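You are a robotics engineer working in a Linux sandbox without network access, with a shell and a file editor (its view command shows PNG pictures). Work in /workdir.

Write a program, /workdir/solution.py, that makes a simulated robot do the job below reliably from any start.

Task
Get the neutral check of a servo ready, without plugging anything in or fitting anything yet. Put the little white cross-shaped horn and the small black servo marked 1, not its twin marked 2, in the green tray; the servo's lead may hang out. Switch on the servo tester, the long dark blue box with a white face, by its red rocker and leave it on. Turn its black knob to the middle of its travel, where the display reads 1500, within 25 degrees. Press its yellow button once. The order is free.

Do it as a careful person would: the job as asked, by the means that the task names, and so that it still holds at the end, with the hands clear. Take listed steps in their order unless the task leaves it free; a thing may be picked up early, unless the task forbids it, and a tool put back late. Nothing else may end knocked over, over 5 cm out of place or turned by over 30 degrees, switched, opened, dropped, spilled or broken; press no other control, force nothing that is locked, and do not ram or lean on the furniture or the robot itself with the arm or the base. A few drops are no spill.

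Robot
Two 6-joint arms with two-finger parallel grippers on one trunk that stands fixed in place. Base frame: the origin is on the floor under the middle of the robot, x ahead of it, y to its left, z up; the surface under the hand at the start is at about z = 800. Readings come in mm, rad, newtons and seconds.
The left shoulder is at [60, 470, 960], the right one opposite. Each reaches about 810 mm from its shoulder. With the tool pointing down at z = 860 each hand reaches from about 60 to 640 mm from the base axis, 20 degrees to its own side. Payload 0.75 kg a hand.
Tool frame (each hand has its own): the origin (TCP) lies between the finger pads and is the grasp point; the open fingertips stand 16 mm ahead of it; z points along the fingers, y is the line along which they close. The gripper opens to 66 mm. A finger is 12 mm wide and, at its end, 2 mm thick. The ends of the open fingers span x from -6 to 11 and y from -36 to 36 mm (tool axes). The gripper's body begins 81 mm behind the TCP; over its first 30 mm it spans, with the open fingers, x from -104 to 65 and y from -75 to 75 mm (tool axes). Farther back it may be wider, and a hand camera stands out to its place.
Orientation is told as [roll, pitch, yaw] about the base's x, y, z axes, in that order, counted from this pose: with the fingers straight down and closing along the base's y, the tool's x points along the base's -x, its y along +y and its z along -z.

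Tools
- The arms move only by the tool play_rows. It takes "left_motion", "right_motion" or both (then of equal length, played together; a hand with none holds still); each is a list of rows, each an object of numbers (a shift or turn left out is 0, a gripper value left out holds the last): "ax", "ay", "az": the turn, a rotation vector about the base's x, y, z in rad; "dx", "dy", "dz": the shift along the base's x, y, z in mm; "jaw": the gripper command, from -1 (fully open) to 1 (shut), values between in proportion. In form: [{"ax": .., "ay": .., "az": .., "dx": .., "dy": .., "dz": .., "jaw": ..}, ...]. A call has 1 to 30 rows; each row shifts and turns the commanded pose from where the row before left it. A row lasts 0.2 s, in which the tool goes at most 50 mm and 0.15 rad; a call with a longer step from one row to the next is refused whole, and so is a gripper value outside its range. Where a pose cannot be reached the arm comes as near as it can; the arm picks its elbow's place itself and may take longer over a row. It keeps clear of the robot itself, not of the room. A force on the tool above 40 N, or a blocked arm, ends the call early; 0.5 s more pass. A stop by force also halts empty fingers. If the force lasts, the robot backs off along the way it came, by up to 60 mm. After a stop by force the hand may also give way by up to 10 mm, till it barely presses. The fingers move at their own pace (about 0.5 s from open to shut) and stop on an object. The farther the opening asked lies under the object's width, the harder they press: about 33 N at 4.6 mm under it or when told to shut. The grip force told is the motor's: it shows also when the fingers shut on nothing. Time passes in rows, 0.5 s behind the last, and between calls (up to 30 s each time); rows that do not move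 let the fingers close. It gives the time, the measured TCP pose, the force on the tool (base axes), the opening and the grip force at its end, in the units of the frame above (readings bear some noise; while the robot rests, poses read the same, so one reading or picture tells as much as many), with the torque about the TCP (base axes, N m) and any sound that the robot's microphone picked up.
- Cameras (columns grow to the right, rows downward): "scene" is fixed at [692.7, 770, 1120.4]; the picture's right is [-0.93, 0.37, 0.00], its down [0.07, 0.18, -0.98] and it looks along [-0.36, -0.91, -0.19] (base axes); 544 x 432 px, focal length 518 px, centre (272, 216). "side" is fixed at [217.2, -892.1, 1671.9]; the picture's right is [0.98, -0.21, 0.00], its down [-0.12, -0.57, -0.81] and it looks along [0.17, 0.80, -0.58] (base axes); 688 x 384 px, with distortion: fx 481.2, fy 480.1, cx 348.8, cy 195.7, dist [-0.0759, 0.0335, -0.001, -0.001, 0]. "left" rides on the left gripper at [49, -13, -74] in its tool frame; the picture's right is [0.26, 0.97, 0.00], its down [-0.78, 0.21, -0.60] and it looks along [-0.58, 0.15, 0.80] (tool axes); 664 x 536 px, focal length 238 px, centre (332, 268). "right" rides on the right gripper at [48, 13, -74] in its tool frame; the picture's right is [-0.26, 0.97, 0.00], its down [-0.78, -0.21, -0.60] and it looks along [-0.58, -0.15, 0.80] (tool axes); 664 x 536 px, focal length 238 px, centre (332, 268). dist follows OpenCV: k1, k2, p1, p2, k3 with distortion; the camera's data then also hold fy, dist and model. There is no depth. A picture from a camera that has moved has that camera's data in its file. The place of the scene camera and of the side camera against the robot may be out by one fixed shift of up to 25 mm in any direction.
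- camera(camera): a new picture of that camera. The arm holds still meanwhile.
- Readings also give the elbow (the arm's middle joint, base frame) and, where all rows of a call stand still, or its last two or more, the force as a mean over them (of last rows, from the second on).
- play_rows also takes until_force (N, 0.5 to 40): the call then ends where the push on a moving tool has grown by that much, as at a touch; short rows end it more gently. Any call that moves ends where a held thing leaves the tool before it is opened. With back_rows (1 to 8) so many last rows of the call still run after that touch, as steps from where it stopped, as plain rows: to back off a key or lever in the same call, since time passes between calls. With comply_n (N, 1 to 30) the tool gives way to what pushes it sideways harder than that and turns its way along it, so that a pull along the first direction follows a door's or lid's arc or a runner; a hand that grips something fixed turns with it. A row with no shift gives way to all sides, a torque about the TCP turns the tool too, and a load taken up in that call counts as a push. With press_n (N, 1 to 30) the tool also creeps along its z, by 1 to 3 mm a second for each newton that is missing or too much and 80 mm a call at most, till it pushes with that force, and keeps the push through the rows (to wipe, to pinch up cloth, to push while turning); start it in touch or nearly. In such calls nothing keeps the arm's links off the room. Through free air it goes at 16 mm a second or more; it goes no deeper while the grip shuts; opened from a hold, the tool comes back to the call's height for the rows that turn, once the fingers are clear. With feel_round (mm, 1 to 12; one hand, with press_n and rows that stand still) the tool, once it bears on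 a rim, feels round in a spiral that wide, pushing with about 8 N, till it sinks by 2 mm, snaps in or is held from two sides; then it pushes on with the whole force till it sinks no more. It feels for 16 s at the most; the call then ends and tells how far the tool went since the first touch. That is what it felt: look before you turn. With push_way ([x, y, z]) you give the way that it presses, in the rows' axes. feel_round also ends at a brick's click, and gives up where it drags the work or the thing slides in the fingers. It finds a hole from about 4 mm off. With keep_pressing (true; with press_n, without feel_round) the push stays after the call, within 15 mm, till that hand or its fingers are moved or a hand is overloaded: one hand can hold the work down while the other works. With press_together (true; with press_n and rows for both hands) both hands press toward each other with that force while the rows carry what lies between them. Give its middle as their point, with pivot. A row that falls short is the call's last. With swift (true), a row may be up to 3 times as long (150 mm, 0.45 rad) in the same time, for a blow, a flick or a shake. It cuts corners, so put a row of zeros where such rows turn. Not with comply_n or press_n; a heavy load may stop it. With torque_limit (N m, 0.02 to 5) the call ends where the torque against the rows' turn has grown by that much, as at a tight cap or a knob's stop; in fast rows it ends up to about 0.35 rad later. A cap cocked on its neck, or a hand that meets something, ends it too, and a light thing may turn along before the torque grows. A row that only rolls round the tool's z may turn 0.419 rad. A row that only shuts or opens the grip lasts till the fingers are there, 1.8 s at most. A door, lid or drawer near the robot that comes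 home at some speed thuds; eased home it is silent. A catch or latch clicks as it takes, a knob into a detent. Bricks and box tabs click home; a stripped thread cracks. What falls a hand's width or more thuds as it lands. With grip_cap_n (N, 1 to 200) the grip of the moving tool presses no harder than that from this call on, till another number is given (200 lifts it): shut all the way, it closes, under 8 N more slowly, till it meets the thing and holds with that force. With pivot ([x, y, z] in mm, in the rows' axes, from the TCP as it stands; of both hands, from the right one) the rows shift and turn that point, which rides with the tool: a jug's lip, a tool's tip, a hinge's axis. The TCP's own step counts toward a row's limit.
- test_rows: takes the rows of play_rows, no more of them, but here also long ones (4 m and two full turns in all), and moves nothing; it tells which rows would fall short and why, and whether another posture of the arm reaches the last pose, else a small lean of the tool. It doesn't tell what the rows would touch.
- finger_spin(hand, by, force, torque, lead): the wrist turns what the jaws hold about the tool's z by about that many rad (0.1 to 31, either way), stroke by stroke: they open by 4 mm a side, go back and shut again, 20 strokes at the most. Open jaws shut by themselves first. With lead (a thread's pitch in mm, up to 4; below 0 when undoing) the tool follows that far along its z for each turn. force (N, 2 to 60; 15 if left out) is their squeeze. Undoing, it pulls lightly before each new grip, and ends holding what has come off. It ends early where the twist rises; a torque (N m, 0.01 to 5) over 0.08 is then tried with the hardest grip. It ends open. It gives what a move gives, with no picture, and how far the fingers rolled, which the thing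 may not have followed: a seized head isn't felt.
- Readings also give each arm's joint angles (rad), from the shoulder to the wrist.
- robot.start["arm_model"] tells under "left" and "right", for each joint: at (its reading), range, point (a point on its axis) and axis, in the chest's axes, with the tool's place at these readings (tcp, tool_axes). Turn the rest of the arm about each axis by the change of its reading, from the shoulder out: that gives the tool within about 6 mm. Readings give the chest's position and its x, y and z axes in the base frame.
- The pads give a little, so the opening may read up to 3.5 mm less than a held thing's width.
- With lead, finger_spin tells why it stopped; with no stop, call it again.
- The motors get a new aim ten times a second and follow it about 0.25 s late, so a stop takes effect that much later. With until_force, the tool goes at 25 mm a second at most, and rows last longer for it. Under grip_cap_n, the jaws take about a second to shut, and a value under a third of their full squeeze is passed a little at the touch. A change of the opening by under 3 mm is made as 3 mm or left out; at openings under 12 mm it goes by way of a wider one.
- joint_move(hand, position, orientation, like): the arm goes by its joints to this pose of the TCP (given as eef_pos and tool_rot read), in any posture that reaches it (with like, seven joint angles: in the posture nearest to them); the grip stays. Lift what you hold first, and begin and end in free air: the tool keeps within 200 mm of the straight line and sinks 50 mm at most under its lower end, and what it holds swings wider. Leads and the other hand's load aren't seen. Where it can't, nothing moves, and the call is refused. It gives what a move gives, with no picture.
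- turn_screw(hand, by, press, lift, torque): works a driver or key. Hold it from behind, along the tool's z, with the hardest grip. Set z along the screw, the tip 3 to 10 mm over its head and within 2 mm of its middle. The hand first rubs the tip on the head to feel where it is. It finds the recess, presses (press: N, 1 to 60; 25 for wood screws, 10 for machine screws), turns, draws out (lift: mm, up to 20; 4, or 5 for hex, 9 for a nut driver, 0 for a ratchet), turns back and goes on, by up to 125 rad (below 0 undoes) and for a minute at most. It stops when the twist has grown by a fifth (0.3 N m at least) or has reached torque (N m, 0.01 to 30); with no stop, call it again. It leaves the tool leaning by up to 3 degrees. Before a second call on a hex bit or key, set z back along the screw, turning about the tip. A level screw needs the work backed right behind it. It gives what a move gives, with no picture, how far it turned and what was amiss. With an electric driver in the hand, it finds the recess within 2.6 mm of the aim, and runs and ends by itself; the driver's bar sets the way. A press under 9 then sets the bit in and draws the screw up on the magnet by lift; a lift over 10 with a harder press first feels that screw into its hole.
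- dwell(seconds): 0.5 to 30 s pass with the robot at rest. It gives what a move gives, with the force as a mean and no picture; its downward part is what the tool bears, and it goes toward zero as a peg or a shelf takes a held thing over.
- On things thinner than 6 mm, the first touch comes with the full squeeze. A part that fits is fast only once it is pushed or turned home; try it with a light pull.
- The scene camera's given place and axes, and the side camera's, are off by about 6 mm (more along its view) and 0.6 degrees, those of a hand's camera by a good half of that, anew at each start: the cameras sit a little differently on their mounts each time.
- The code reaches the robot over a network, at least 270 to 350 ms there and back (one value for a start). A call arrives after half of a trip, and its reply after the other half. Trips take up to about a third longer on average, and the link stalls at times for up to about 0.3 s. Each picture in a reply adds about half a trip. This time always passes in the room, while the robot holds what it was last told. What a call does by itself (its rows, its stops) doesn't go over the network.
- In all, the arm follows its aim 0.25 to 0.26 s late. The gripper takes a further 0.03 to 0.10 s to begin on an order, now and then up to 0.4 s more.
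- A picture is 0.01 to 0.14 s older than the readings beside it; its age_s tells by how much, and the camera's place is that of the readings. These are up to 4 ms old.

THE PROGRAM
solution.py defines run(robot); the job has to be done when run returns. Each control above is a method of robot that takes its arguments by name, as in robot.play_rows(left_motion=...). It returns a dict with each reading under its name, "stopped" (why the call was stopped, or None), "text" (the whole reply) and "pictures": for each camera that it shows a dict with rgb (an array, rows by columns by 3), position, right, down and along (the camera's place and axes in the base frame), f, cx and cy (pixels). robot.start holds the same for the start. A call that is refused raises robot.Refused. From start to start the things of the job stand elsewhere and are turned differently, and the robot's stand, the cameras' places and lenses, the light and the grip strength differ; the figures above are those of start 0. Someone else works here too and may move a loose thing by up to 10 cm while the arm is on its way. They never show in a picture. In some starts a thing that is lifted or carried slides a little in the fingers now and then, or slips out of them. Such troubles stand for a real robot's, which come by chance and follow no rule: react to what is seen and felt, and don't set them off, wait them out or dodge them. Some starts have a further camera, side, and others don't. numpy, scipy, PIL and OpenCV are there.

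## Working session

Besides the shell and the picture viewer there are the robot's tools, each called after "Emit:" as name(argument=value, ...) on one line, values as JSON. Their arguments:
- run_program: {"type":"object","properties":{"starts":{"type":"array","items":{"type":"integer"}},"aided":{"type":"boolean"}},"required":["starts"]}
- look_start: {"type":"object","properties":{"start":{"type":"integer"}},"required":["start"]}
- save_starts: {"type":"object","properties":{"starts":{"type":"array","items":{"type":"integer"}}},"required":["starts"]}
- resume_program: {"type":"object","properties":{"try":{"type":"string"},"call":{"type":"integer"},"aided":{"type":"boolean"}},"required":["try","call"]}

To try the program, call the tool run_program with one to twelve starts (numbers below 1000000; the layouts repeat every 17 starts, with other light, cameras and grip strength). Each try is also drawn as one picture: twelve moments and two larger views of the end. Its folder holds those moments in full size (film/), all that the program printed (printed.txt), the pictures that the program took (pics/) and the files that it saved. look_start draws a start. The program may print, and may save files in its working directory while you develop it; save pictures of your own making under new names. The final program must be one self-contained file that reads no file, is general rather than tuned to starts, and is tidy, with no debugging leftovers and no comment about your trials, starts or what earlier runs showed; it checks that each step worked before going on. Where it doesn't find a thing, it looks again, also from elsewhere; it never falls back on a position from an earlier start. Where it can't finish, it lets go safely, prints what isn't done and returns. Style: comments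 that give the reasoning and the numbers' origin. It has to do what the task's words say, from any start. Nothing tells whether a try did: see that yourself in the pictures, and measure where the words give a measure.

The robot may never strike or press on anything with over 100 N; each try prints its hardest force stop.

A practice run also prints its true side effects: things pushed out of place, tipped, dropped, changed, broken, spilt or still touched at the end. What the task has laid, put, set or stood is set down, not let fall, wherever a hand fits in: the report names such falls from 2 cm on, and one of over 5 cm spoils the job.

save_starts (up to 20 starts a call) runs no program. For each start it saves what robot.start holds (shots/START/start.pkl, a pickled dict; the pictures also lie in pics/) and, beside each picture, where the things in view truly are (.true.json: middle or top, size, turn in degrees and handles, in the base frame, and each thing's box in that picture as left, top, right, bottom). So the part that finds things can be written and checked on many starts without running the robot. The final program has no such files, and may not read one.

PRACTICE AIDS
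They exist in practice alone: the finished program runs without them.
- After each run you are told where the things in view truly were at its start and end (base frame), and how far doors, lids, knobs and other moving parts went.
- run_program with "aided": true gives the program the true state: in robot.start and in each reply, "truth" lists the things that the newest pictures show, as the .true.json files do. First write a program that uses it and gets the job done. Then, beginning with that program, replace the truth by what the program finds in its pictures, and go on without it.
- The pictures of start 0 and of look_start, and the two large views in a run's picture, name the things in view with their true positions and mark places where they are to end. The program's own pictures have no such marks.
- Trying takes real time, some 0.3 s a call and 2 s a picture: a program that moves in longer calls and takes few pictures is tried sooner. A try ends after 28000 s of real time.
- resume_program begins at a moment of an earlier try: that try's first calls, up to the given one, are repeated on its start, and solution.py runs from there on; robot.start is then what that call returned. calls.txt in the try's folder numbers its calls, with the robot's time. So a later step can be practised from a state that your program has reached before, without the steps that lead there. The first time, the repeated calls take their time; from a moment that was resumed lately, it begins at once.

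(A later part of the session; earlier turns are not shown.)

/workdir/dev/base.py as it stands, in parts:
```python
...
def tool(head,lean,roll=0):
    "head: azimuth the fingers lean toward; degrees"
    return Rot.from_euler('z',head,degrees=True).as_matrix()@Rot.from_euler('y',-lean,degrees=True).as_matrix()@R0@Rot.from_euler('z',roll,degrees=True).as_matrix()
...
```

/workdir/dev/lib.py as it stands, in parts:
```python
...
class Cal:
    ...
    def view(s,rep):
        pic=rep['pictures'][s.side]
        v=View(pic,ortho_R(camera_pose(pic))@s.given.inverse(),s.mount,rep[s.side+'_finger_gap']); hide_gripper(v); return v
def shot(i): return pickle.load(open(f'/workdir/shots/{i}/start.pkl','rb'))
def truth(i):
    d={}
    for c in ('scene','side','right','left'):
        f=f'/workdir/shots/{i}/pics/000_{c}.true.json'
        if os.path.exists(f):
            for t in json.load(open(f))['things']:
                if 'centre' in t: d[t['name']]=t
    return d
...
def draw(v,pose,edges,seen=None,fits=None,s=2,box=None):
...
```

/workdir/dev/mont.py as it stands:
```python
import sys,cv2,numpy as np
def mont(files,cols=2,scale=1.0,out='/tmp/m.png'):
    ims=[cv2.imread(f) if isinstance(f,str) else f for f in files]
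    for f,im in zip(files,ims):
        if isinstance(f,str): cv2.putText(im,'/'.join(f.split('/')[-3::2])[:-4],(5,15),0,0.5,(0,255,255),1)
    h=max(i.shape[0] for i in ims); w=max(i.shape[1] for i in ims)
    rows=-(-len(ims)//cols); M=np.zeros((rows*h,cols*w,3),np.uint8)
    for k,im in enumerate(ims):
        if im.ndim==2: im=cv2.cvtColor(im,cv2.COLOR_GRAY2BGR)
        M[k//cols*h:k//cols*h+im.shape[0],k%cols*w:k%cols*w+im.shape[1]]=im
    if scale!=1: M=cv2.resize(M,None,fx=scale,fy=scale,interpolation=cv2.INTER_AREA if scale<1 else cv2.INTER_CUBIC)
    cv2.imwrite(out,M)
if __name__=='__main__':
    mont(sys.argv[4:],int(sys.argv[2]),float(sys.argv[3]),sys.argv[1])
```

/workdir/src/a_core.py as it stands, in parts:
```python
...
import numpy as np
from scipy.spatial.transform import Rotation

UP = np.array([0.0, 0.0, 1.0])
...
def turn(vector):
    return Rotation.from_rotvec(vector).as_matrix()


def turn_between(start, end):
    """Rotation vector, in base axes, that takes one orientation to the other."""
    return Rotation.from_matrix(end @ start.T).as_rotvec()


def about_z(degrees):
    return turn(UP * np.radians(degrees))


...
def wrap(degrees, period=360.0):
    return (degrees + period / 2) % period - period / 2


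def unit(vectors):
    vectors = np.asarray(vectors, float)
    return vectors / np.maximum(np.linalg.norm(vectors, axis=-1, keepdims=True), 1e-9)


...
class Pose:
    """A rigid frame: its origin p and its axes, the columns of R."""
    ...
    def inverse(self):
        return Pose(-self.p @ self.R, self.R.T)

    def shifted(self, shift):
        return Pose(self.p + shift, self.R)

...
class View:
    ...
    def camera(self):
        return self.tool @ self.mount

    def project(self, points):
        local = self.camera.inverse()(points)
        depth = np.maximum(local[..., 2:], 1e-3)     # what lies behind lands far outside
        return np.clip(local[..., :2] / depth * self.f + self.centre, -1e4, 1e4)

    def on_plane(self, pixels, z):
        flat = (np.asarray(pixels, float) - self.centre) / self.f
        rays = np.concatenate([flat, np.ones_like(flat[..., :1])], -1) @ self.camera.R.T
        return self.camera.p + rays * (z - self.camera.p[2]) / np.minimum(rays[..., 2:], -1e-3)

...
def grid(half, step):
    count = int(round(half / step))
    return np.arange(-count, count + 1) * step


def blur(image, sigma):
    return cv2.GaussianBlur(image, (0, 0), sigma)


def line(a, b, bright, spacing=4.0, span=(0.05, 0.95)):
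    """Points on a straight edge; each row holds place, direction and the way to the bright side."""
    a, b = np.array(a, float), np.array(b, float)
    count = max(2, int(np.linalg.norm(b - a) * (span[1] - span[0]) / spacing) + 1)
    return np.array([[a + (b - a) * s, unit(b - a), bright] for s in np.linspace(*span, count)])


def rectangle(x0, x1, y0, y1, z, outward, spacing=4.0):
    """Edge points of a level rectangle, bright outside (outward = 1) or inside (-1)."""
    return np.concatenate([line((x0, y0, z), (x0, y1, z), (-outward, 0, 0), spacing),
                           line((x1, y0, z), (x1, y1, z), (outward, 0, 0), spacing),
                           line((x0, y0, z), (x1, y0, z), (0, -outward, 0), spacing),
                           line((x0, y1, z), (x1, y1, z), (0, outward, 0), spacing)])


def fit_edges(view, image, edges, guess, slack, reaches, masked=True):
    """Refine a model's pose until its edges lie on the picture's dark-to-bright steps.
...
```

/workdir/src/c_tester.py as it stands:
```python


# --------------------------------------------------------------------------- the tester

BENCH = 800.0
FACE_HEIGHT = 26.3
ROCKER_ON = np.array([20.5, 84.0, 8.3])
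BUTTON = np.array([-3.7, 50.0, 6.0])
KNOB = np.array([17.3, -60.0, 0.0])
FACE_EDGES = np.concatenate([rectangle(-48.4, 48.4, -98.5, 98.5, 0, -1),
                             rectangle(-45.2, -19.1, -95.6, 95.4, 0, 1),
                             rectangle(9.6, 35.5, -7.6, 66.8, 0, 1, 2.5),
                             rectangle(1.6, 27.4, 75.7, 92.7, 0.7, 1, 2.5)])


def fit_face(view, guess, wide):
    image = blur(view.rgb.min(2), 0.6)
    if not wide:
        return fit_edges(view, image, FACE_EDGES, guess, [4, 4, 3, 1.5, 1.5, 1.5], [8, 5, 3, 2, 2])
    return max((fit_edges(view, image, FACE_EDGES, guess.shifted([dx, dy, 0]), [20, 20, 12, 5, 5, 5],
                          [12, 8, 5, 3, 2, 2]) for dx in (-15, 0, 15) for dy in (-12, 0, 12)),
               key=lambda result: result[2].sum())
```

View /tmp/m.png

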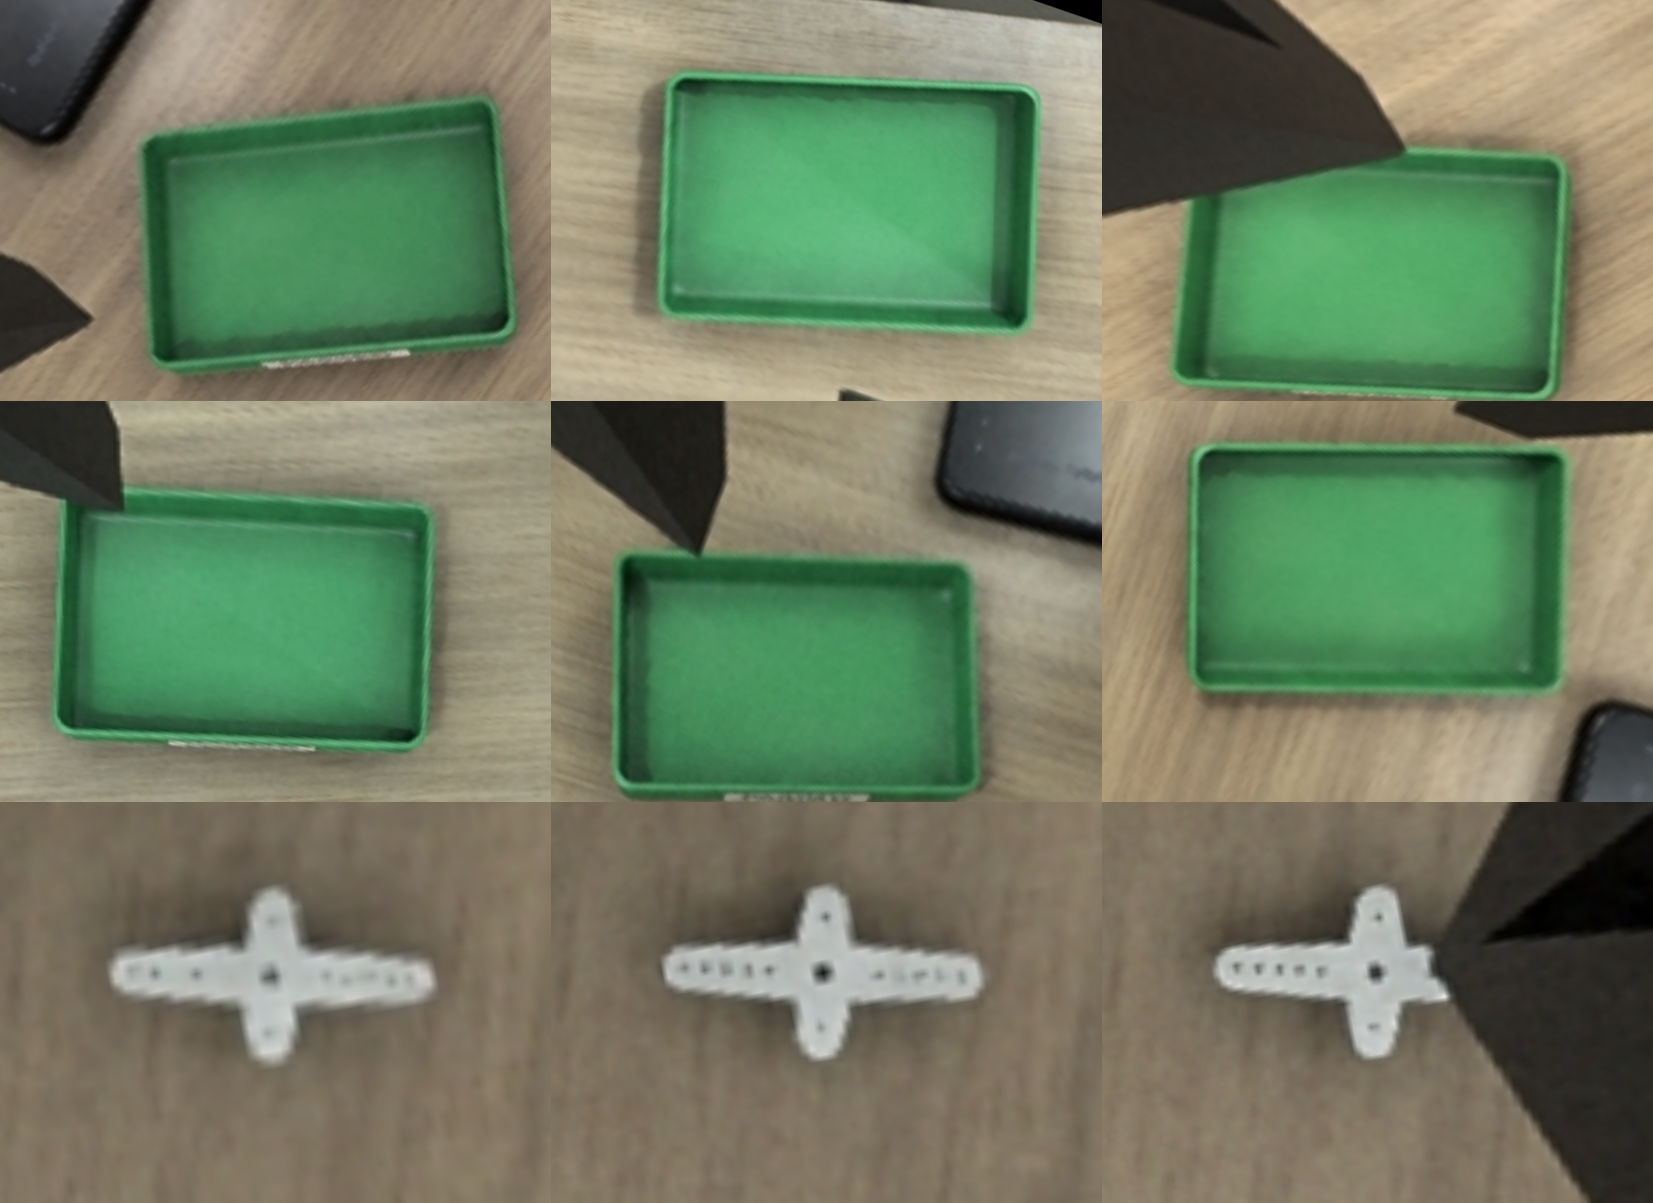

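```bash
cd /workdir && git init -q 2>/dev/null; mkdir -p old && mv src/c_tester.py old/ && cat > src/c_see.py <<'EOF'


# --------------------------------------------------------------------------- flat patterns

BENCH = 800.0

# Middle lines of the bold sans digits on the display and the labels, in hundredths of the type
# size; a digit's cell is 56 wide, its body 69 high and its strokes 12 thick.
STROKES = {
    0: [[28, 64, 16, 59, 11, 44, 11, 24, 16, 9, 28, 5, 40, 9, 45, 24, 45, 44, 40, 59, 28, 64]],
    1: [[12, 53, 29, 64, 30, 5], [12, 5, 47, 5]],
    2: [[11, 51, 15, 60, 28, 64, 40, 60, 44, 49, 39, 38, 22, 24, 10, 6, 46, 6]],
    3: [[11, 53, 16, 61, 28, 64, 39, 61, 43, 51, 37, 40, 25, 35, 39, 31, 45, 20, 40, 8, 28, 5,
         15, 8, 10, 17]],
    4: [[39, 5, 39, 64, 36, 64, 7, 19, 50, 19]],
    5: [[44, 63, 15, 63, 13, 35, 30, 40, 42, 34, 45, 22, 40, 9, 28, 5, 15, 8, 10, 16]],
    6: [[43, 56, 38, 62, 29, 64, 16, 57, 11, 35, 15, 12, 28, 5, 41, 10, 45, 22, 41, 34, 30, 39,
         13, 31]],
    7: [[9, 63, 46, 63, 32, 40, 24, 20, 22, 5]],
    8: [[28, 36, 16, 41, 12, 51, 17, 61, 28, 64, 39, 61, 44, 51, 40, 41, 28, 36, 15, 31, 10, 20,
         15, 8, 28, 4, 41, 8, 46, 20, 41, 31, 28, 36]],
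    9: [[12, 13, 17, 7, 27, 5, 39, 12, 45, 35, 41, 57, 27, 64, 15, 59, 11, 46, 15, 34, 26, 29,
         43, 38]],
}


def glyph(digit, x, y):
    """Whether the digit's ink covers these points, in hundredths of the type size from its middle."""
    points = np.dstack([x + 28, y + 34.5])
    distance = np.full(x.shape, np.inf)
    for stroke in STROKES[digit]:
        corners = np.reshape(stroke, (-1, 2))
        for a, b in zip(corners, corners[1:]):
            share = np.clip((points - a) @ (b - a) / ((b - a) @ (b - a)), 0, 1)
            distance = np.minimum(distance, np.linalg.norm(points - a - share[..., None] * (b - a), axis=2))
    return distance < 6.3


def digit_scores(plan, step, size, digits):
    """How well each digit, in type of this size (mm), matches the bright ink near the plan's middle."""
    x, y = np.meshgrid(grid(0.28 * size, step), grid(0.42 * size, step))
    scores = []
    for digit in digits:
        ink = blur(glyph(digit, x * 100 / size, y * 100 / size).astype(np.float32), 0.04 * size / step)
        scores.append(cv2.matchTemplate(plan, ink, cv2.TM_CCOEFF_NORMED).max())
    return np.array(scores)


class Pattern:
    """How a flat thing looks from above within a disc. It is matched by normalised correlation,
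    which takes no notice of a camera's brightness and little of its colour cast.

    paint(x, y): its colours in its own axes; channels: what is compared, as rows of weights on
    red, green and blue; step: mm a pixel for the search; symmetry: degrees till it looks the same.
    """

    def __init__(self, paint, channels, radius, height, step, symmetry=360):
        self.channels = np.array(channels, np.float32).T
        self.radius, self.height, self.step = radius, height, step
        self.yaws = np.arange(0, symmetry, 10.0)
        x, y = np.meshgrid(grid(radius, step / 4), grid(radius, step / 4))
        sharp = paint(x, y).astype(np.float32) @ self.channels
        self.fine = np.atleast_3d(blur(sharp, 1.6))[::2, ::2]
        self.fine_disc = (np.hypot(x, y) <= radius)[::2, ::2]
        self.disc = (np.hypot(x, y) <= radius)[::4, ::4].astype(np.float32)
        self.turned = []
        for yaw in self.yaws:
            spin = cv2.getRotationMatrix2D((len(x) // 2, len(x) // 2), -yaw, 1)
            template = np.atleast_3d(cv2.warpAffine(blur(sharp, 3), spin, x.shape))[::4, ::4]
            template = (template - template[self.disc > 0].mean(0)) * self.disc[..., None]
            self.turned.append(template / np.linalg.norm(template))

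    def search(self, view, centre, radius, count=3):
        """The best matches within a radius of a place, as (score, pose), the best first."""
        image = view.rgb @ self.channels
        half = radius + self.radius
        plan, seen = view.plan(Pose([*centre[:2], self.height]), half, half, self.step, image)
        if not seen.any():
            return []
        plan = np.atleast_3d(plan)
        plan = (plan - plan[seen].mean(0)) * seen[..., None]

        def over_disc(values):
            return cv2.matchTemplate(values.astype(np.float32), self.disc, cv2.TM_CCORR)

        area = self.disc.sum()
        spread = over_disc((plan ** 2).sum(2)) - sum(over_disc(c) ** 2 for c in plan.transpose(2, 0, 1)) / area
        scores = np.array([cv2.matchTemplate(plan, template, cv2.TM_CCORR) for template in self.turned])
        # A floor of 8 grey levels under the spread keeps faint wood grain from scoring.
        best = scores.max(0) / np.sqrt(spread + 64 * area) * (over_disc(seen) > 0.6 * area)
        found = []
        for _ in range(count):
            row, column = np.unravel_index(best.argmax(), best.shape)
            if best[row, column] < 0.35:
                break
            x, y = (np.array([column, row]) - len(best) // 2) * self.step + centre[:2]
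            yaw = self.yaws[scores[:, row, column].argmax()]
            found.append(self.refine(view, image, Pose([x, y, self.height], about_z(yaw))))
            cv2.circle(best, (int(column), int(row)), int(self.radius / self.step), 0, -1)
        return sorted(found, key=lambda match: -match[0])

    def refine(self, view, image, guess):
        """Tune place, turn and distance; the distance shows in the size, good to some 2 per cent."""
        ray = guess.p - view.camera.p

        def placed(change):
            shift = [change[0] * self.step, change[1] * self.step, 0] + ray * change[3] * 0.03
            return Pose(guess.p + shift, about_z(3 * change[2]) @ guess.R)

        def mismatch(change):
            plan, seen = view.plan(placed(change), self.radius, self.radius, self.step / 2, image)
            seen &= self.fine_disc
            if seen.sum() < 0.5 * self.fine_disc.sum():
                return 0.0
            a, b = (values - values.mean(0) for values in (np.atleast_3d(plan)[seen], self.fine[seen]))
            return -(a * b).sum() / np.sqrt(((a ** 2).sum() + 16 * len(a)) * (b ** 2).sum()) + 0.001 * change[3] ** 2

        result = minimize(mismatch, np.zeros(4), method="Nelder-Mead", options=dict(
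            initial_simplex=np.vstack([np.zeros(4), np.eye(4)]), xatol=0.05, fatol=1e-4))
        return -result.fun, placed(result.x)


def painted(x, ground, *patches):
    """A picture of one ground colour with (mask, colour) patches laid over it."""
    colours = np.tile(np.array(ground, float), x.shape + (1,))
    for mask, colour in patches:
        colours[mask] = colour
    return colours


def box(x, y, x0, x1, y0, y1):
    return (x > x0) & (x < x1) & (y > y0) & (y < y1)


# All measures of the things below are in mm, taken from close pictures; x and y are their own.
WOOD, WHITE, BLACK = (140, 122, 98), (200, 200, 200), (35, 35, 35)


def paint_horn(x, y):
    """A cross of 32 by 17 whose arms taper from 6 to 4 wide; x runs along the long arms."""
    def arm(along, across, length):
        width = 3.1 - 1.1 * np.minimum(np.abs(along) / (length - 2), 1)
        return np.hypot(np.maximum(np.abs(along) - length + 2, 0), across) < width
    return painted(x, WOOD, (arm(x, y, 16) | arm(y, x, 8.6), WHITE), (np.hypot(x, y) < 0.9, WOOD))


def paint_label(x, y):
    """A servo's side: a label with the number on white beside a teal field; y points to the shaft."""
    number = (glyph(1, (x - NUMBER_X) * 100 / NUMBER_SIZE, y * 100 / NUMBER_SIZE)
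              | glyph(2, (x - NUMBER_X) * 100 / NUMBER_SIZE, y * 100 / NUMBER_SIZE))
    return painted(x, BLACK, (box(x, y, -10.6, 10.6, -4.9, 4.9), (50, 135, 128)),
                   (box(x, y, -10.6, -2.6, -4.9, 4.9), WHITE), (number, (120, 120, 120)))


def paint_face(x, y):
    """The tester's face: white, with a blue socket strip, the display and the red rocker."""
    return painted(x, (90, 80, 70), (box(x, y, *FACE), WHITE), (box(x, y, *STRIP), (50, 75, 95)),
                   (box(x, y, *DISPLAY), BLACK), (box(x, y, *ROCKER), (140, 40, 40)))


NUMBER_X, NUMBER_SIZE = -6.6, 10.8
FACE, STRIP = (-48.4, 48.4, -98.5, 98.5), (-45.2, -19.1, -95.6, 95.4)
DISPLAY, ROCKER = (9.6, 35.5, -7.6, 66.8), (1.6, 27.4, 75.7, 92.7)
HORN = Pattern(paint_horn, [(-0.4, 0, 1.4)], 20, BENCH + 4, 1.0, symmetry=180)
LABEL = Pattern(paint_label, [(0.33, 0.33, 0.33), (-1.2, 0.6, 0.6)], 12, BENCH + 12, 0.8)
TESTER = Pattern(paint_face, [(0, 0.5, 0.5)], 112, BENCH + 26.3, 4.0)


def label_number(view, label):
    """1 or 2, or None where the picture does not tell them apart."""
    plan, seen = view.plan(label @ Pose([NUMBER_X, 0, 0]), 3.8, 5.2, 0.2)
    one, two = digit_scores(-plan.mean(2), 0.2, NUMBER_SIZE, (1, 2))
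    if seen.all() and max(one, two) > 0.6 and abs(one - two) > 0.12:
        return 1 if one > two else 2
    return None


# --------------------------------------------------------------------------- the tester's face

FACE_EDGES = np.concatenate([rectangle(*FACE, 0, -1), rectangle(*STRIP, 0, 1),
                             rectangle(*DISPLAY, 0, 1, 2.5), rectangle(*ROCKER, 0.7, 1, 2.5)])
# The display's middle, turned so that its text runs along x.
SCREEN = Pose([22.5, 29.6, 0], about_z(-90))
DARK, CENTRED = "dark", "centred"


def fit_face(view, guess, wide):
    """The face's pose, or None if it does not fit; wide: the guess may be a centimetre or two out."""
    image = blur(view.rgb.min(2), 0.6)
    if wide:
        pose, seen, fits = max((fit_edges(view, image, FACE_EDGES, guess.shifted([dx, dy, 0]),
                                          [20, 20, 12, 5, 5, 5], [12, 8, 5, 3, 2, 2])
                                for dx in (-10, 0, 10) for dy in (-10, 0, 10)),
                               key=lambda result: result[2].sum())
    else:
        pose, seen, fits = fit_edges(view, image, FACE_EDGES, guess, [4, 4, 3, 1.5, 1.5, 1.5], [8, 5, 3, 2, 2])
    return pose if fits.sum() > max(80, 0.7 * seen.sum()) else None


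def read_display(view, tester):
    """DARK, the pulse width that it shows, CENTRED for the small line of the centre mode, or None."""
    step = 0.2
    plan, seen = view.plan(tester @ SCREEN, 32, 9, step)
    if not seen.all():
        return None
    # The lit text is white in a green glow. An unlit glass is black, or grey where it mirrors a lamp.
    if np.percentile(plan[..., 1] - plan[..., ::2].max(2), 75) < 10:
        return DARK
    grey = blur(plan.mean(2), 1)
    ink = grey > np.percentile(grey, [20, 97]).mean()
    rows, columns = np.flatnonzero(ink.mean(1) > 0.04), np.flatnonzero(ink.mean(0) > 0.04)
    if len(rows) < 10 or len(columns) < 100:
        return None
    width, height = np.ptp(columns), np.ptp(rows)
    if width > 7 * height:
        return CENTRED
    # The digits are followed by "us", 1.08 type sizes wide less the line's side bearings.
    readings = []
    for count in (3, 4):
        size = width / (0.556 * count + 1.08)
        value, scores = 0, []
        for place in range(count):
            middle = columns[0] + (0.556 * place + 0.23) * size, (rows[0] + rows[-1]) / 2
            cell = cv2.getRectSubPix(grey, (int(0.7 * size), int(size)), tuple(map(float, middle)))
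            fits = digit_scores(cell, step, size * step, range(10))
            value, scores = 10 * value + int(fits.argmax()), scores + [fits.max()]
        readings.append((min(scores), value))
    score, value = max(readings)
    return value if score > 0.7 and 500 <= value <= 2500 and value % 10 == 0 else None


# --------------------------------------------------------------------------- the tray

TRAY_HALF, TRAY_RIM, TRAY_FLOOR = np.array([75.0, 50.0]), 22.0, 3.0


def greenness(rgb):
    """About 0.3 on the tray, lit or shaded, and under 0.1 on wood, white and teal."""
    return (rgb[..., 1] - rgb[..., ::2].max(-1)) / (rgb[..., 1] + 20)


def tray_edges(eye):
    """The tray's outline from an eye in its own axes: the foot of near walls, the rim of the others."""
    edges = []
    for outward in ([1, 0], [-1, 0], [0, 1], [0, -1]):
        middle, along = TRAY_HALF * outward, (TRAY_HALF - 7) * outward[::-1]
        z = 0 if (eye[:2] - middle) @ outward > 0 else TRAY_RIM
        edges.append(line([*(middle - along), z], [*(middle + along), z], [-outward[0], -outward[1], 0], 2.5))
    return np.concatenate(edges)


def find_tray(view):
    """The tray's pose and the share of its outline that fits, or (None, 0)."""
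    green = blur(greenness(view.rgb), 0.8)
    mask = ((green > 0.14) & (view.free > 0)).astype(np.uint8)
    best = None, 0.0
    for contour in cv2.findContours(mask, cv2.RETR_EXTERNAL, cv2.CHAIN_APPROX_SIMPLE)[0]:
        outline = view.on_plane(cv2.convexHull(contour)[:, 0], BENCH + 15)[:, :2].astype(np.float32)
        centre, sides, angle = cv2.minAreaRect(outline)
        # Nothing else that is green is a quarter of the tray's size; far blobs smear out in plan.
        if cv2.contourArea(contour) < 600 or min(sides) < 50 or not 75 < max(sides) < 230:
            continue
        for yaw in (angle, angle + 90):
            pose = Pose([*centre, BENCH], about_z(yaw))
            for slack, reaches in (([20, 20, 8, 3, 3, 8], [20, 12, 6]), ([8, 8, 8, 4, 4, 4], [6, 3, 2, 2])):
                edges = tray_edges(pose.inverse()(view.camera.p))
                pose, _, fits = fit_edges(view, 200 * np.clip(green + 0.2, 0, 1), edges, pose, slack, reaches)
            if fits.mean() > best[1]:
                best = pose, fits.mean()
    return best
EOF
sed -i 's/^from scipy.spatial.transform import Rotation/from scipy.optimize import minimize\nfrom scipy.spatial.transform import Rotation/' src/a_core.py
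cat > dev/t14.py <<'EOF'
from lib import *
import time
for i in range(17):
    s=shot(i); t=truth(i)
    for side in ('left','right'):
        v=Cal(s,side).view(s); t0=time.time()
        P,q=find_tray(v); a=t['passed parts tray']
        out=f'{i} {side} tray {q:.2f}'
        if P is not None:
            w=turn_between(np.eye(3),np.eye(3)); ax=np.cross(P.R[:,2],UP); Rl=turn(ax); p=v.tool.p+Rl@(P.p-v.tool.p)
            out+=f' tilt {np.degrees(np.linalg.norm(ax)):.1f} err {np.round(p-[*a["centre"][:2],800])} yaw {wrap(P.yaw-a["yaw"],180):.0f}'
        t1=time.time()
        h=t['cross servo horn']; m=HORN.search(v,np.array([420,150]),300)
        out+=' | horn '+' '.join(f'{sc:.2f}@{np.linalg.norm(p.p[:2]-h["centre"][:2]):.0f}' for sc,p in m)+f' yaw {wrap(m[0][1].yaw-h["yaw"],180):.0f}'
        t2=time.time()
        if side=='left':
            k=t['pulse knob']['centre']; m=TESTER.search(v,np.array([550,100]),400)
            out+=' | tester '+' '.join(f'{sc:.2f}@{np.linalg.norm(p.p[:2]-[k[0]-17,k[1]+60]):.0f}' for sc,p in m)+f' yaw {m[0][1].yaw:.0f}'
        print(out,f'  t {t1-t0:.1f} {t2-t1:.1f} {time.time()-t2:.1f}')
EOF
cd dev && python3 t14.py
```

```text
0 left tray 0.91 tilt 2.6 err [-0. -6.  5.] yaw -2 | horn 0.97@1 0.57@253 0.56@249 yaw -2 | tester 0.80@9 0.42@200 0.38@161 yaw -2   t 0.0 0.2 0.2
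0 right tray 0.91 tilt 7.6 err [  7. -19.   4.] yaw 5 | horn 0.96@47 0.57@437 0.52@411 yaw 0   t 0.0 0.2 0.0
1 left tray 0.70 tilt 1.6 err [-10. -19.  13.] yaw 0 | horn 0.96@32 0.61@130 0.53@305 yaw 0 | tester 0.76@31 0.40@269 0.40@139 yaw 3   t 0.0 0.2 0.2
1 right tray 1.00 tilt 1.2 err [-3.  4.  3.] yaw -2 | horn 0.95@11 0.64@550 0.53@345 yaw -3   t 0.0 0.2 0.0
2 left tray 0.79 tilt 4.8 err [ 17. -18.   7.] yaw -1 | horn 0.96@8 0.58@289 0.57@284 yaw -0 | tester 0.82@8 0.55@233 0.49@407 yaw -1   t 0.0 0.2 0.2
2 right tray 0.42 tilt 0.8 err [12.  5. -0.] yaw 1 | horn 0.96@7 0.64@480 0.60@516 yaw 0   t 0.0 0.2 0.0
3 left tray 0.81 tilt 1.7 err [6. 1. 0.] yaw -0 | horn 0.96@11 0.63@179 0.58@291 yaw 1 | tester 0.82@8 0.73@298 0.58@114 yaw 1   t 0.0 0.1 0.2
3 right tray 0.52 tilt 2.0 err [ 6. -5.  4.] yaw -2 | horn 0.95@19 0.65@529 0.59@279 yaw -1   t 0.0 0.2 0.0
4 left tray 1.00 tilt 3.2 err [ 11. -13.  13.] yaw 1 | horn 0.95@9 0.63@263 0.63@452 yaw 2 | tester 0.82@4 0.68@311 0.45@251 yaw 2   t 0.0 0.2 0.2
4 right tray 0.81 tilt 3.1 err [26.  4.  5.] yaw -0 | horn 0.60@477 0.58@369 0.57@281 yaw -1   t 0.0 0.2 0.0
5 left tray 0.89 tilt 1.7 err [13. -2. -6.] yaw 1 | horn 0.97@6 0.62@287 0.61@553 yaw 2 | tester 0.76@14 0.59@320 0.43@242 yaw 2   t 0.0 0.2 0.2
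5 right tray 0.71 tilt 4.2 err [-7. 10.  5.] yaw -2 | horn 0.96@23 0.60@440 0.54@379 yaw -5   t 0.0 0.2 0.0
6 left tray 0.63 tilt 0.9 err [ 8. -0.  0.] yaw 3 | horn 0.96@11 0.64@485 0.60@183 yaw 2 | tester 0.78@15 0.54@474 0.32@123 yaw 4   t 0.0 0.2 0.2
6 right tray 0.77 tilt 6.5 err [34.  9. 16.] yaw -3 | horn 0.95@7 0.58@344 0.55@411 yaw -2   t 0.0 0.2 0.0
7 left tray 0.41 tilt 2.9 err [-23. -29.   4.] yaw -2 | horn 0.96@20 0.63@302 0.55@288 yaw -2 | tester 0.83@34 0.63@272 0.48@332 yaw 2   t 0.0 0.2 0.2
7 right tray 0.94 tilt 4.5 err [ 7. -2.  3.] yaw -2 | horn 0.97@9 0.56@436 0.55@347 yaw -2   t 0.0 0.2 0.0
8 left tray 0.67 tilt 1.9 err [ 2. -3.  1.] yaw 3 | horn 0.97@20 0.55@293 0.55@175 yaw 3 | tester 0.78@3 0.45@412 0.40@233 yaw 6   t 0.0 0.1 0.2
8 right tray 0.33 tilt 6.2 err [-35.  42.  -3.] yaw -88 | horn 0.93@8 0.63@575 0.58@585 yaw 4   t 0.0 0.1 0.0
9 left tray 1.00 tilt 3.6 err [ 5. -7.  6.] yaw -3 | horn 0.96@9 0.72@418 0.63@150 yaw -2 | tester 0.70@206 0.52@296 0.41@421 yaw -16   t 0.0 0.2 0.2
9 right tray 0.79 tilt 1.8 err [ 30.  -6. -10.] yaw -2 | horn 0.59@317 0.56@409 0.52@348 yaw -18   t 0.0 0.1 0.0
10 left tray 1.00 tilt 3.7 err [ 5. -7. 13.] yaw -1 | horn 0.97@6 0.58@311 0.57@286 yaw -1 | tester 0.80@7 0.70@312 0.46@249 yaw -1   t 0.0 0.2 0.2
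10 right tray 0.78 tilt 10.5 err [17.  4.  9.] yaw 0 | horn 0.72@327 0.58@329 0.55@530 yaw -39   t 0.0 0.2 0.0
11 left tray 0.31 tilt 7.5 err [33.  2. 30.] yaw -1 | horn 0.97@17 0.60@240 0.59@231 yaw -2 | tester 0.57@556 0.56@316 0.43@177 yaw -3   t 0.0 0.2 0.2
11 right tray 0.93 tilt 2.9 err [ 8. 11.  7.] yaw -1 | horn 0.62@504 0.60@278 0.54@286 yaw 79   t 0.0 0.2 0.0
12 left tray 0.75 tilt 4.0 err [ -0. -10.  -4.] yaw 3 | horn 0.97@10 0.55@270 0.52@369 yaw 1 | tester 0.77@22 0.55@326 0.43@296 yaw 1   t 0.0 0.1 0.2
12 right tray 0.94 tilt 0.8 err [4. 4. 1.] yaw -5 | horn 0.97@27 0.58@624 0.56@402 yaw -4   t 0.0 0.2 0.0
13 left tray 0.61 tilt 4.7 err [-25.   2.  -6.] yaw 2 | horn 0.97@24 0.64@215 0.62@359 yaw 1 | tester 0.61@434 0.53@225 0.46@186 yaw -151   t 0.0 0.2 0.2
13 right tray 0.88 tilt 4.6 err [43. -1. -3.] yaw -4 | horn 0.97@36 0.57@419 0.56@434 yaw -4   t 0.0 0.2 0.0
14 left tray 1.00 tilt 4.3 err [-3. -0. -3.] yaw 2 | horn 0.98@28 0.57@334 0.57@337 yaw 0 | tester 0.79@32 0.58@341 0.48@185 yaw -2   t 0.0 0.1 0.2
14 right tray 0.89 tilt 7.2 err [23. 22. 14.] yaw -2 | horn 0.98@10 0.61@397 0.59@382 yaw -4   t 0.0 0.2 0.0
15 left tray 0.59 tilt 3.4 err [12. -2. -8.] yaw 2 | horn 0.96@27 0.58@285 0.57@261 yaw 1 | tester 0.78@32 0.52@254 0.42@208 yaw -2   t 0.0 0.2 0.2
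15 right tray 0.98 tilt 4.0 err [-2.  1.  5.] yaw -1 | horn 0.57@329 0.55@190 0.53@269 yaw 9   t 0.0 0.2 0.0
16 left tray 0.92 tilt 5.5 err [17. -2. 11.] yaw 2 | horn 0.97@19 0.58@325 0.57@334 yaw 1 | tester 0.80@28 0.52@187 0.37@172 yaw 0   t 0.0 0.1 0.2
16 right tray 0.72 tilt 3.9 err [16. 10. 10.] yaw -0 | horn 0.96@13 0.69@566 0.56@337 yaw -1   t 0.0 0.2 0.0
```

```bash
cd /workdir && cat > dev/t15.py <<'EOF'
from lib import *
from scipy.optimize import least_squares
ims=[]
for i in range(17):
    s=shot(i); t=truth(i)
    for side in ('left','right'):
        v=Cal(s,side).view(s)
        P,q=find_tray(v); a=t['passed parts tray']
        if q<0.7: continue
        yaw=a['yaw']+(180 if abs(wrap(P.yaw-a['yaw']))>90 else 0)
        T=Pose([*a['centre'][:2],800],about_z(yaw))
        m=HORN.search(v,np.array([420,150]),300)[0]
        if m[0]<0.9: continue
        px=v.project(m[1].p)
        if len(ims)<12:
            E=tray_edges(P.inverse()(v.camera.p)); ims.append(draw(v,P,E,s=2,box=(120,110)))
        old=v.tool
        v.tool=T@P.inverse()@v.tool
        h=np.array(t['cross servo horn']['centre'],float); h[2]=804
        r1=unit(v.on_plane(px,804)-v.camera.p); r2=unit(h-v.camera.p)
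        print(i,side,round(q,2),'horn err',v.on_plane(px,804)-h,'deg',np.degrees(np.cross(r1,r2)),'tool shift',v.tool.p-old.p,np.degrees(turn_between(old.R,v.tool.R)))
mont(ims,4,1)
EOF
cd dev && python3 t15.py
```

```text
0 left 0.91 horn err [-2.31 -0.66  0.  ] deg [ 0.1  -0.34 -0.02] tool shift [-8.09  5.29 -5.34] [-1.89 -1.75  1.88]
0 right 0.91 horn err [-2.73 -8.84  0.  ] deg [ 0.86 -0.26  0.27] tool shift [-4.81 25.08 -4.  ] [-3.81 -6.61 -4.99]
1 left 0.7 horn err [-0.1  -3.29  0.  ] deg [ 0.44 -0.01  0.12] tool shift [ 11.63  19.13 -12.52] [ 1.25 -1.05 -0.28]
1 right 1.0 horn err [ 2.07 -1.07  0.  ] deg [0.08 0.16 0.2 ] tool shift [ 6.26 -3.73 -2.55] [-0.99  0.68  2.31]
2 left 0.79 horn err [-2.4   2.43  0.  ] deg [-0.35 -0.34 -0.04] tool shift [-20.78  15.95  -6.69] [-4.14 -2.38  1.35]
3 left 0.81 horn err [-0.57  0.13  0.  ] deg [-0.02 -0.07 -0.02] tool shift [-5.98 -1.52 -0.37] [ 1.67 -0.23  0.21]
4 left 1.0 horn err [-2.87 -0.75  0.  ] deg [ 0.08 -0.32  0.07] tool shift [ -8.1   14.21 -13.07] [-2.17 -2.31 -0.94]
5 left 0.89 horn err [-2.06  3.47  0.  ] deg [-0.5  -0.29 -0.01] tool shift [-7.48  3.1   5.62] [-0.1  -1.72 -1.14]
5 right 0.71 horn err [0.53 3.14 0.  ] deg [-0.35  0.06 -0.07] tool shift [ 11.09 -12.28  -4.72] [-1.66 -3.89  2.45]
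6 right 0.77 horn err [-7.48  6.75  0.  ] deg [-0.56 -0.62 -0.83] tool shift [-32.49 -16.73 -15.83] [ 0.47 -6.49  3.36]
7 right 0.94 horn err [-1.3  -1.38  0.  ] deg [ 0.18 -0.17 -0.  ] tool shift [-6.38  0.56 -3.19] [-3.46 -2.86  1.89]
9 left 1.0 horn err [-2.25 -0.66  0.  ] deg [ 0.09 -0.3   0.01] tool shift [-11.2    7.25  -5.96] [-1.56 -3.24  2.48]
10 left 1.0 horn err [-3.56 -5.53  0.  ] deg [ 0.85 -0.55  0.02] tool shift [ -7.01   6.51 -13.25] [-3.24 -1.81  0.5 ]
12 left 0.75 horn err [3.63 5.98 0.  ] deg [-0.88  0.53 -0.03] tool shift [13.52  9.15  4.47] [-1.86  3.55 -2.87]
12 right 0.94 horn err [-0.25  0.26  0.  ] deg [-0.02 -0.02 -0.03] tool shift [ 1.68 -4.67 -0.61] [0.   0.84 4.85]
13 right 0.88 horn err [ 2.55 -0.48  0.  ] deg [0.05 0.28 0.22] tool shift [-34.15  -0.85   2.69] [ 1.95 -4.18  3.79]
14 left 1.0 horn err [1.72 3.09 0.  ] deg [-0.43  0.24 -0.03] tool shift [8.02 0.12 2.92] [-4.24 -0.61 -1.46]
14 right 0.89 horn err [4.09 7.75 0.  ] deg [-0.77  0.41  0.17] tool shift [-18.51 -24.54 -13.72] [ 5.51 -4.68  2.32]
16 left 0.92 horn err [-0.59 -1.94  0.  ] deg [ 0.28 -0.09  0.04] tool shift [-13.5    4.87 -11.49] [-3.9  -3.83 -1.69]
16 right 0.72 horn err [1.51 1.93 0.  ] deg [-0.18  0.14  0.09] tool shift [-15.21 -10.55 -10.34] [ 2.86 -2.64  0.46]
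```

View /tmp/m.png

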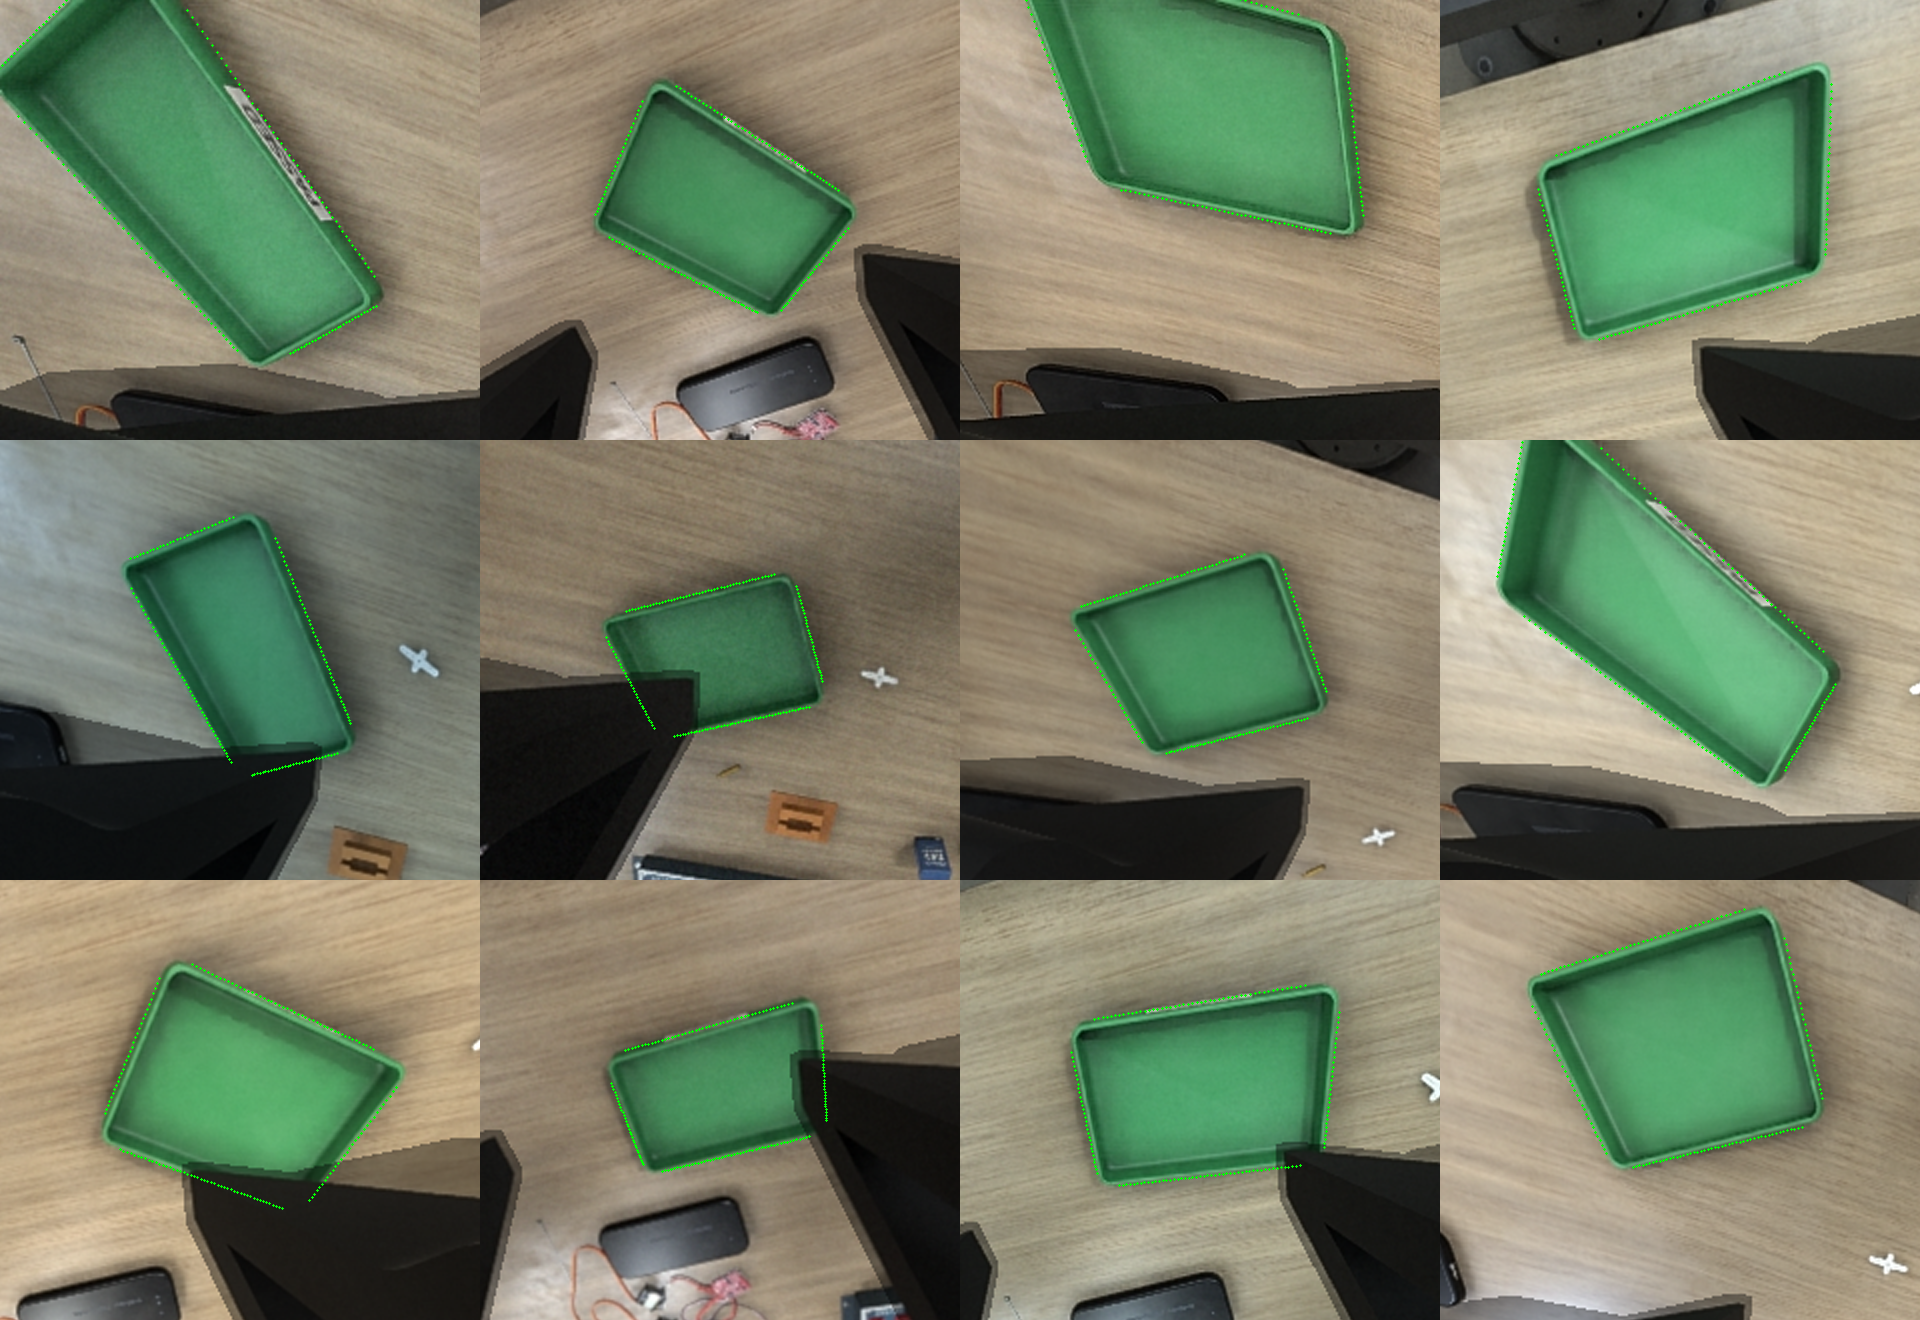

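```bash
cd /workdir && cat > dev/t16.py <<'EOF'
from lib import *
V=[]
for i in range(17):
    s=shot(i); t=truth(i)
    for side in ('left','right'):
        v=Cal(s,side).view(s)
        P,q=find_tray(v); a=t['passed parts tray']
        if q<0.75: continue
        yaw=a['yaw']+(180 if abs(wrap(P.yaw-a['yaw']))>90 else 0)
        V.append((i,side,v,P,Pose([*a['centre'][:2],800],about_z(yaw))))
def edges(eye,foot,rim,zf,zr):
    E=[]
    for outward in ([1, 0], [-1, 0], [0, 1], [0, -1]):
        middle, along = TRAY_HALF * outward, (TRAY_HALF - 8) * outward[::-1]
        near=(eye[:2] - middle) @ outward > 0
        z = zf if near else zr
        middle=middle+np.array(outward)*(foot if near else rim)
        E.append(line([*(middle - along), z], [*(middle + along), z], [outward[0], outward[1], 0], 2.5))
    return np.concatenate(E)
def ev(foot,rim,zf,zr,show=False):
    out=[]
    for i,side,v,P,T in V:
        img=blur(v.rgb[...,0],0.6)
        Q,seen,fits=fit_edges(v,img,edges(P.inverse()(v.camera.p),foot,rim,zf,zr),P,[10,10,15,6,6,4],[4,3,2,2])
        tool=T@Q.inverse()@v.tool; out.append(np.r_[tool.p-v.tool.p,fits.sum()/seen.sum()])
        if show: print(i,side,out[-1],np.degrees(turn_between(v.tool.R,tool.R)))
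    out=np.array(out); print(foot,rim,zf,zr,'mean',out.mean(0),'rms',np.sqrt((out**2).mean(0)))
ev(0,0,0,22,True)
for a in [(0,0,1,21),(0,0,2,20),(-1,0,0,22),(-1,0,1,21),(-.5,-.5,0,22),(.5,.5,0,22),(-2,0,0,22),(0,-1,0,22)]: ev(*a)
EOF
cd dev && python3 t16.py
```

```text
0 left [-4.14  7.68  9.55  0.82] [-0.66 -0.88  1.7 ]
0 right [-5.4  29.38  8.49  0.99] [-4.55 -5.73 -4.99]
1 right [30.72  4.62 17.74  0.94] [-3.51  6.55  2.23]
2 left [-11.64  10.18   8.63   1.  ] [-2.44 -0.16  1.01]
3 left [-13.26  -9.43   6.51   0.97] [ 3.13 -1.27  0.29]
4 left [ 13.71 -18.37  33.49   0.99] [ 4.54  2.21 -1.21]
4 right [-2.24 -8.   10.11  1.  ] [0.39 2.26 0.85]
5 left [-18.44   0.32  10.79   0.85] [ 0.66 -3.29 -0.64]
6 right [-28.12 -21.36   2.77   0.84] [ 1.25 -4.19  3.46]
7 right [-9.07 -1.72 10.47  1.  ] [-3.11 -2.8   1.92]
9 left [45.34  7.71  2.9   0.93] [-1.13  7.06  1.53]
9 right [-17.97  -1.8   12.42   0.9 ] [ 1.15 -0.82  2.16]
10 left [ 6.25 -3.99 28.84  1.  ] [1.3  1.15 0.03]
10 right [-1.29  3.27 11.82  0.82] [-1.48 -5.82 -0.13]
11 right [ 5.87 26.5   9.71  0.98] [-8.85  0.77 -0.07]
12 left [4.18 6.52 8.69 0.83] [-1.26  2.26 -2.44]
12 right [ 1.26 -0.98 13.39  1.  ] [-1.09  0.88  4.92]
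13 right [-15.21  -6.92  13.03   0.94] [ 2.69 -0.43  4.77]
14 left [15.16 -5.26 13.86  1.  ] [-2.99  0.53 -1.65]
14 right [-10.42 -16.01   8.24   0.97] [ 2.83 -2.4   2.76]
15 right [-12.83  19.59  15.74   0.96] [-6.88 -6.52  0.71]
16 left [-17.69 -39.22  24.24   1.  ] [ 4.19 -3.48 -1.76]
0 0 0 22 mean [-2.06 -0.79 12.79  0.94] rms [16.82 15.2  14.77  0.94]
0 0 1 21 mean [-1.38 -0.69 12.39  0.94] rms [14.25 15.42 14.64  0.94]
0 0 2 20 mean [-1.87 -1.61 12.32  0.94] rms [10.53 15.77 14.64  0.95]
-1 0 0 22 mean [-3.51 -3.08 12.88  0.95] rms [14.17 17.28 15.14  0.95]
-1 0 1 21 mean [-3.03 -3.94 12.36  0.94] rms [15.32 17.47 14.83  0.94]
-0.5 -0.5 0 22 mean [-3.19 -0.41 11.39  0.95] rms [10.4  13.99 12.98  0.95]
0.5 0.5 0 22 mean [-4.34 -1.07 14.91  0.93] rms [21.09 19.01 17.06  0.94]
-2 0 0 22 mean [-2.85 -5.07 12.78  0.94] rms [17.4  16.96 15.46  0.95]
0 -1 0 22 mean [-1.66 -1.03  8.11  0.95] rms [15.33 11.74  9.63  0.95]
```

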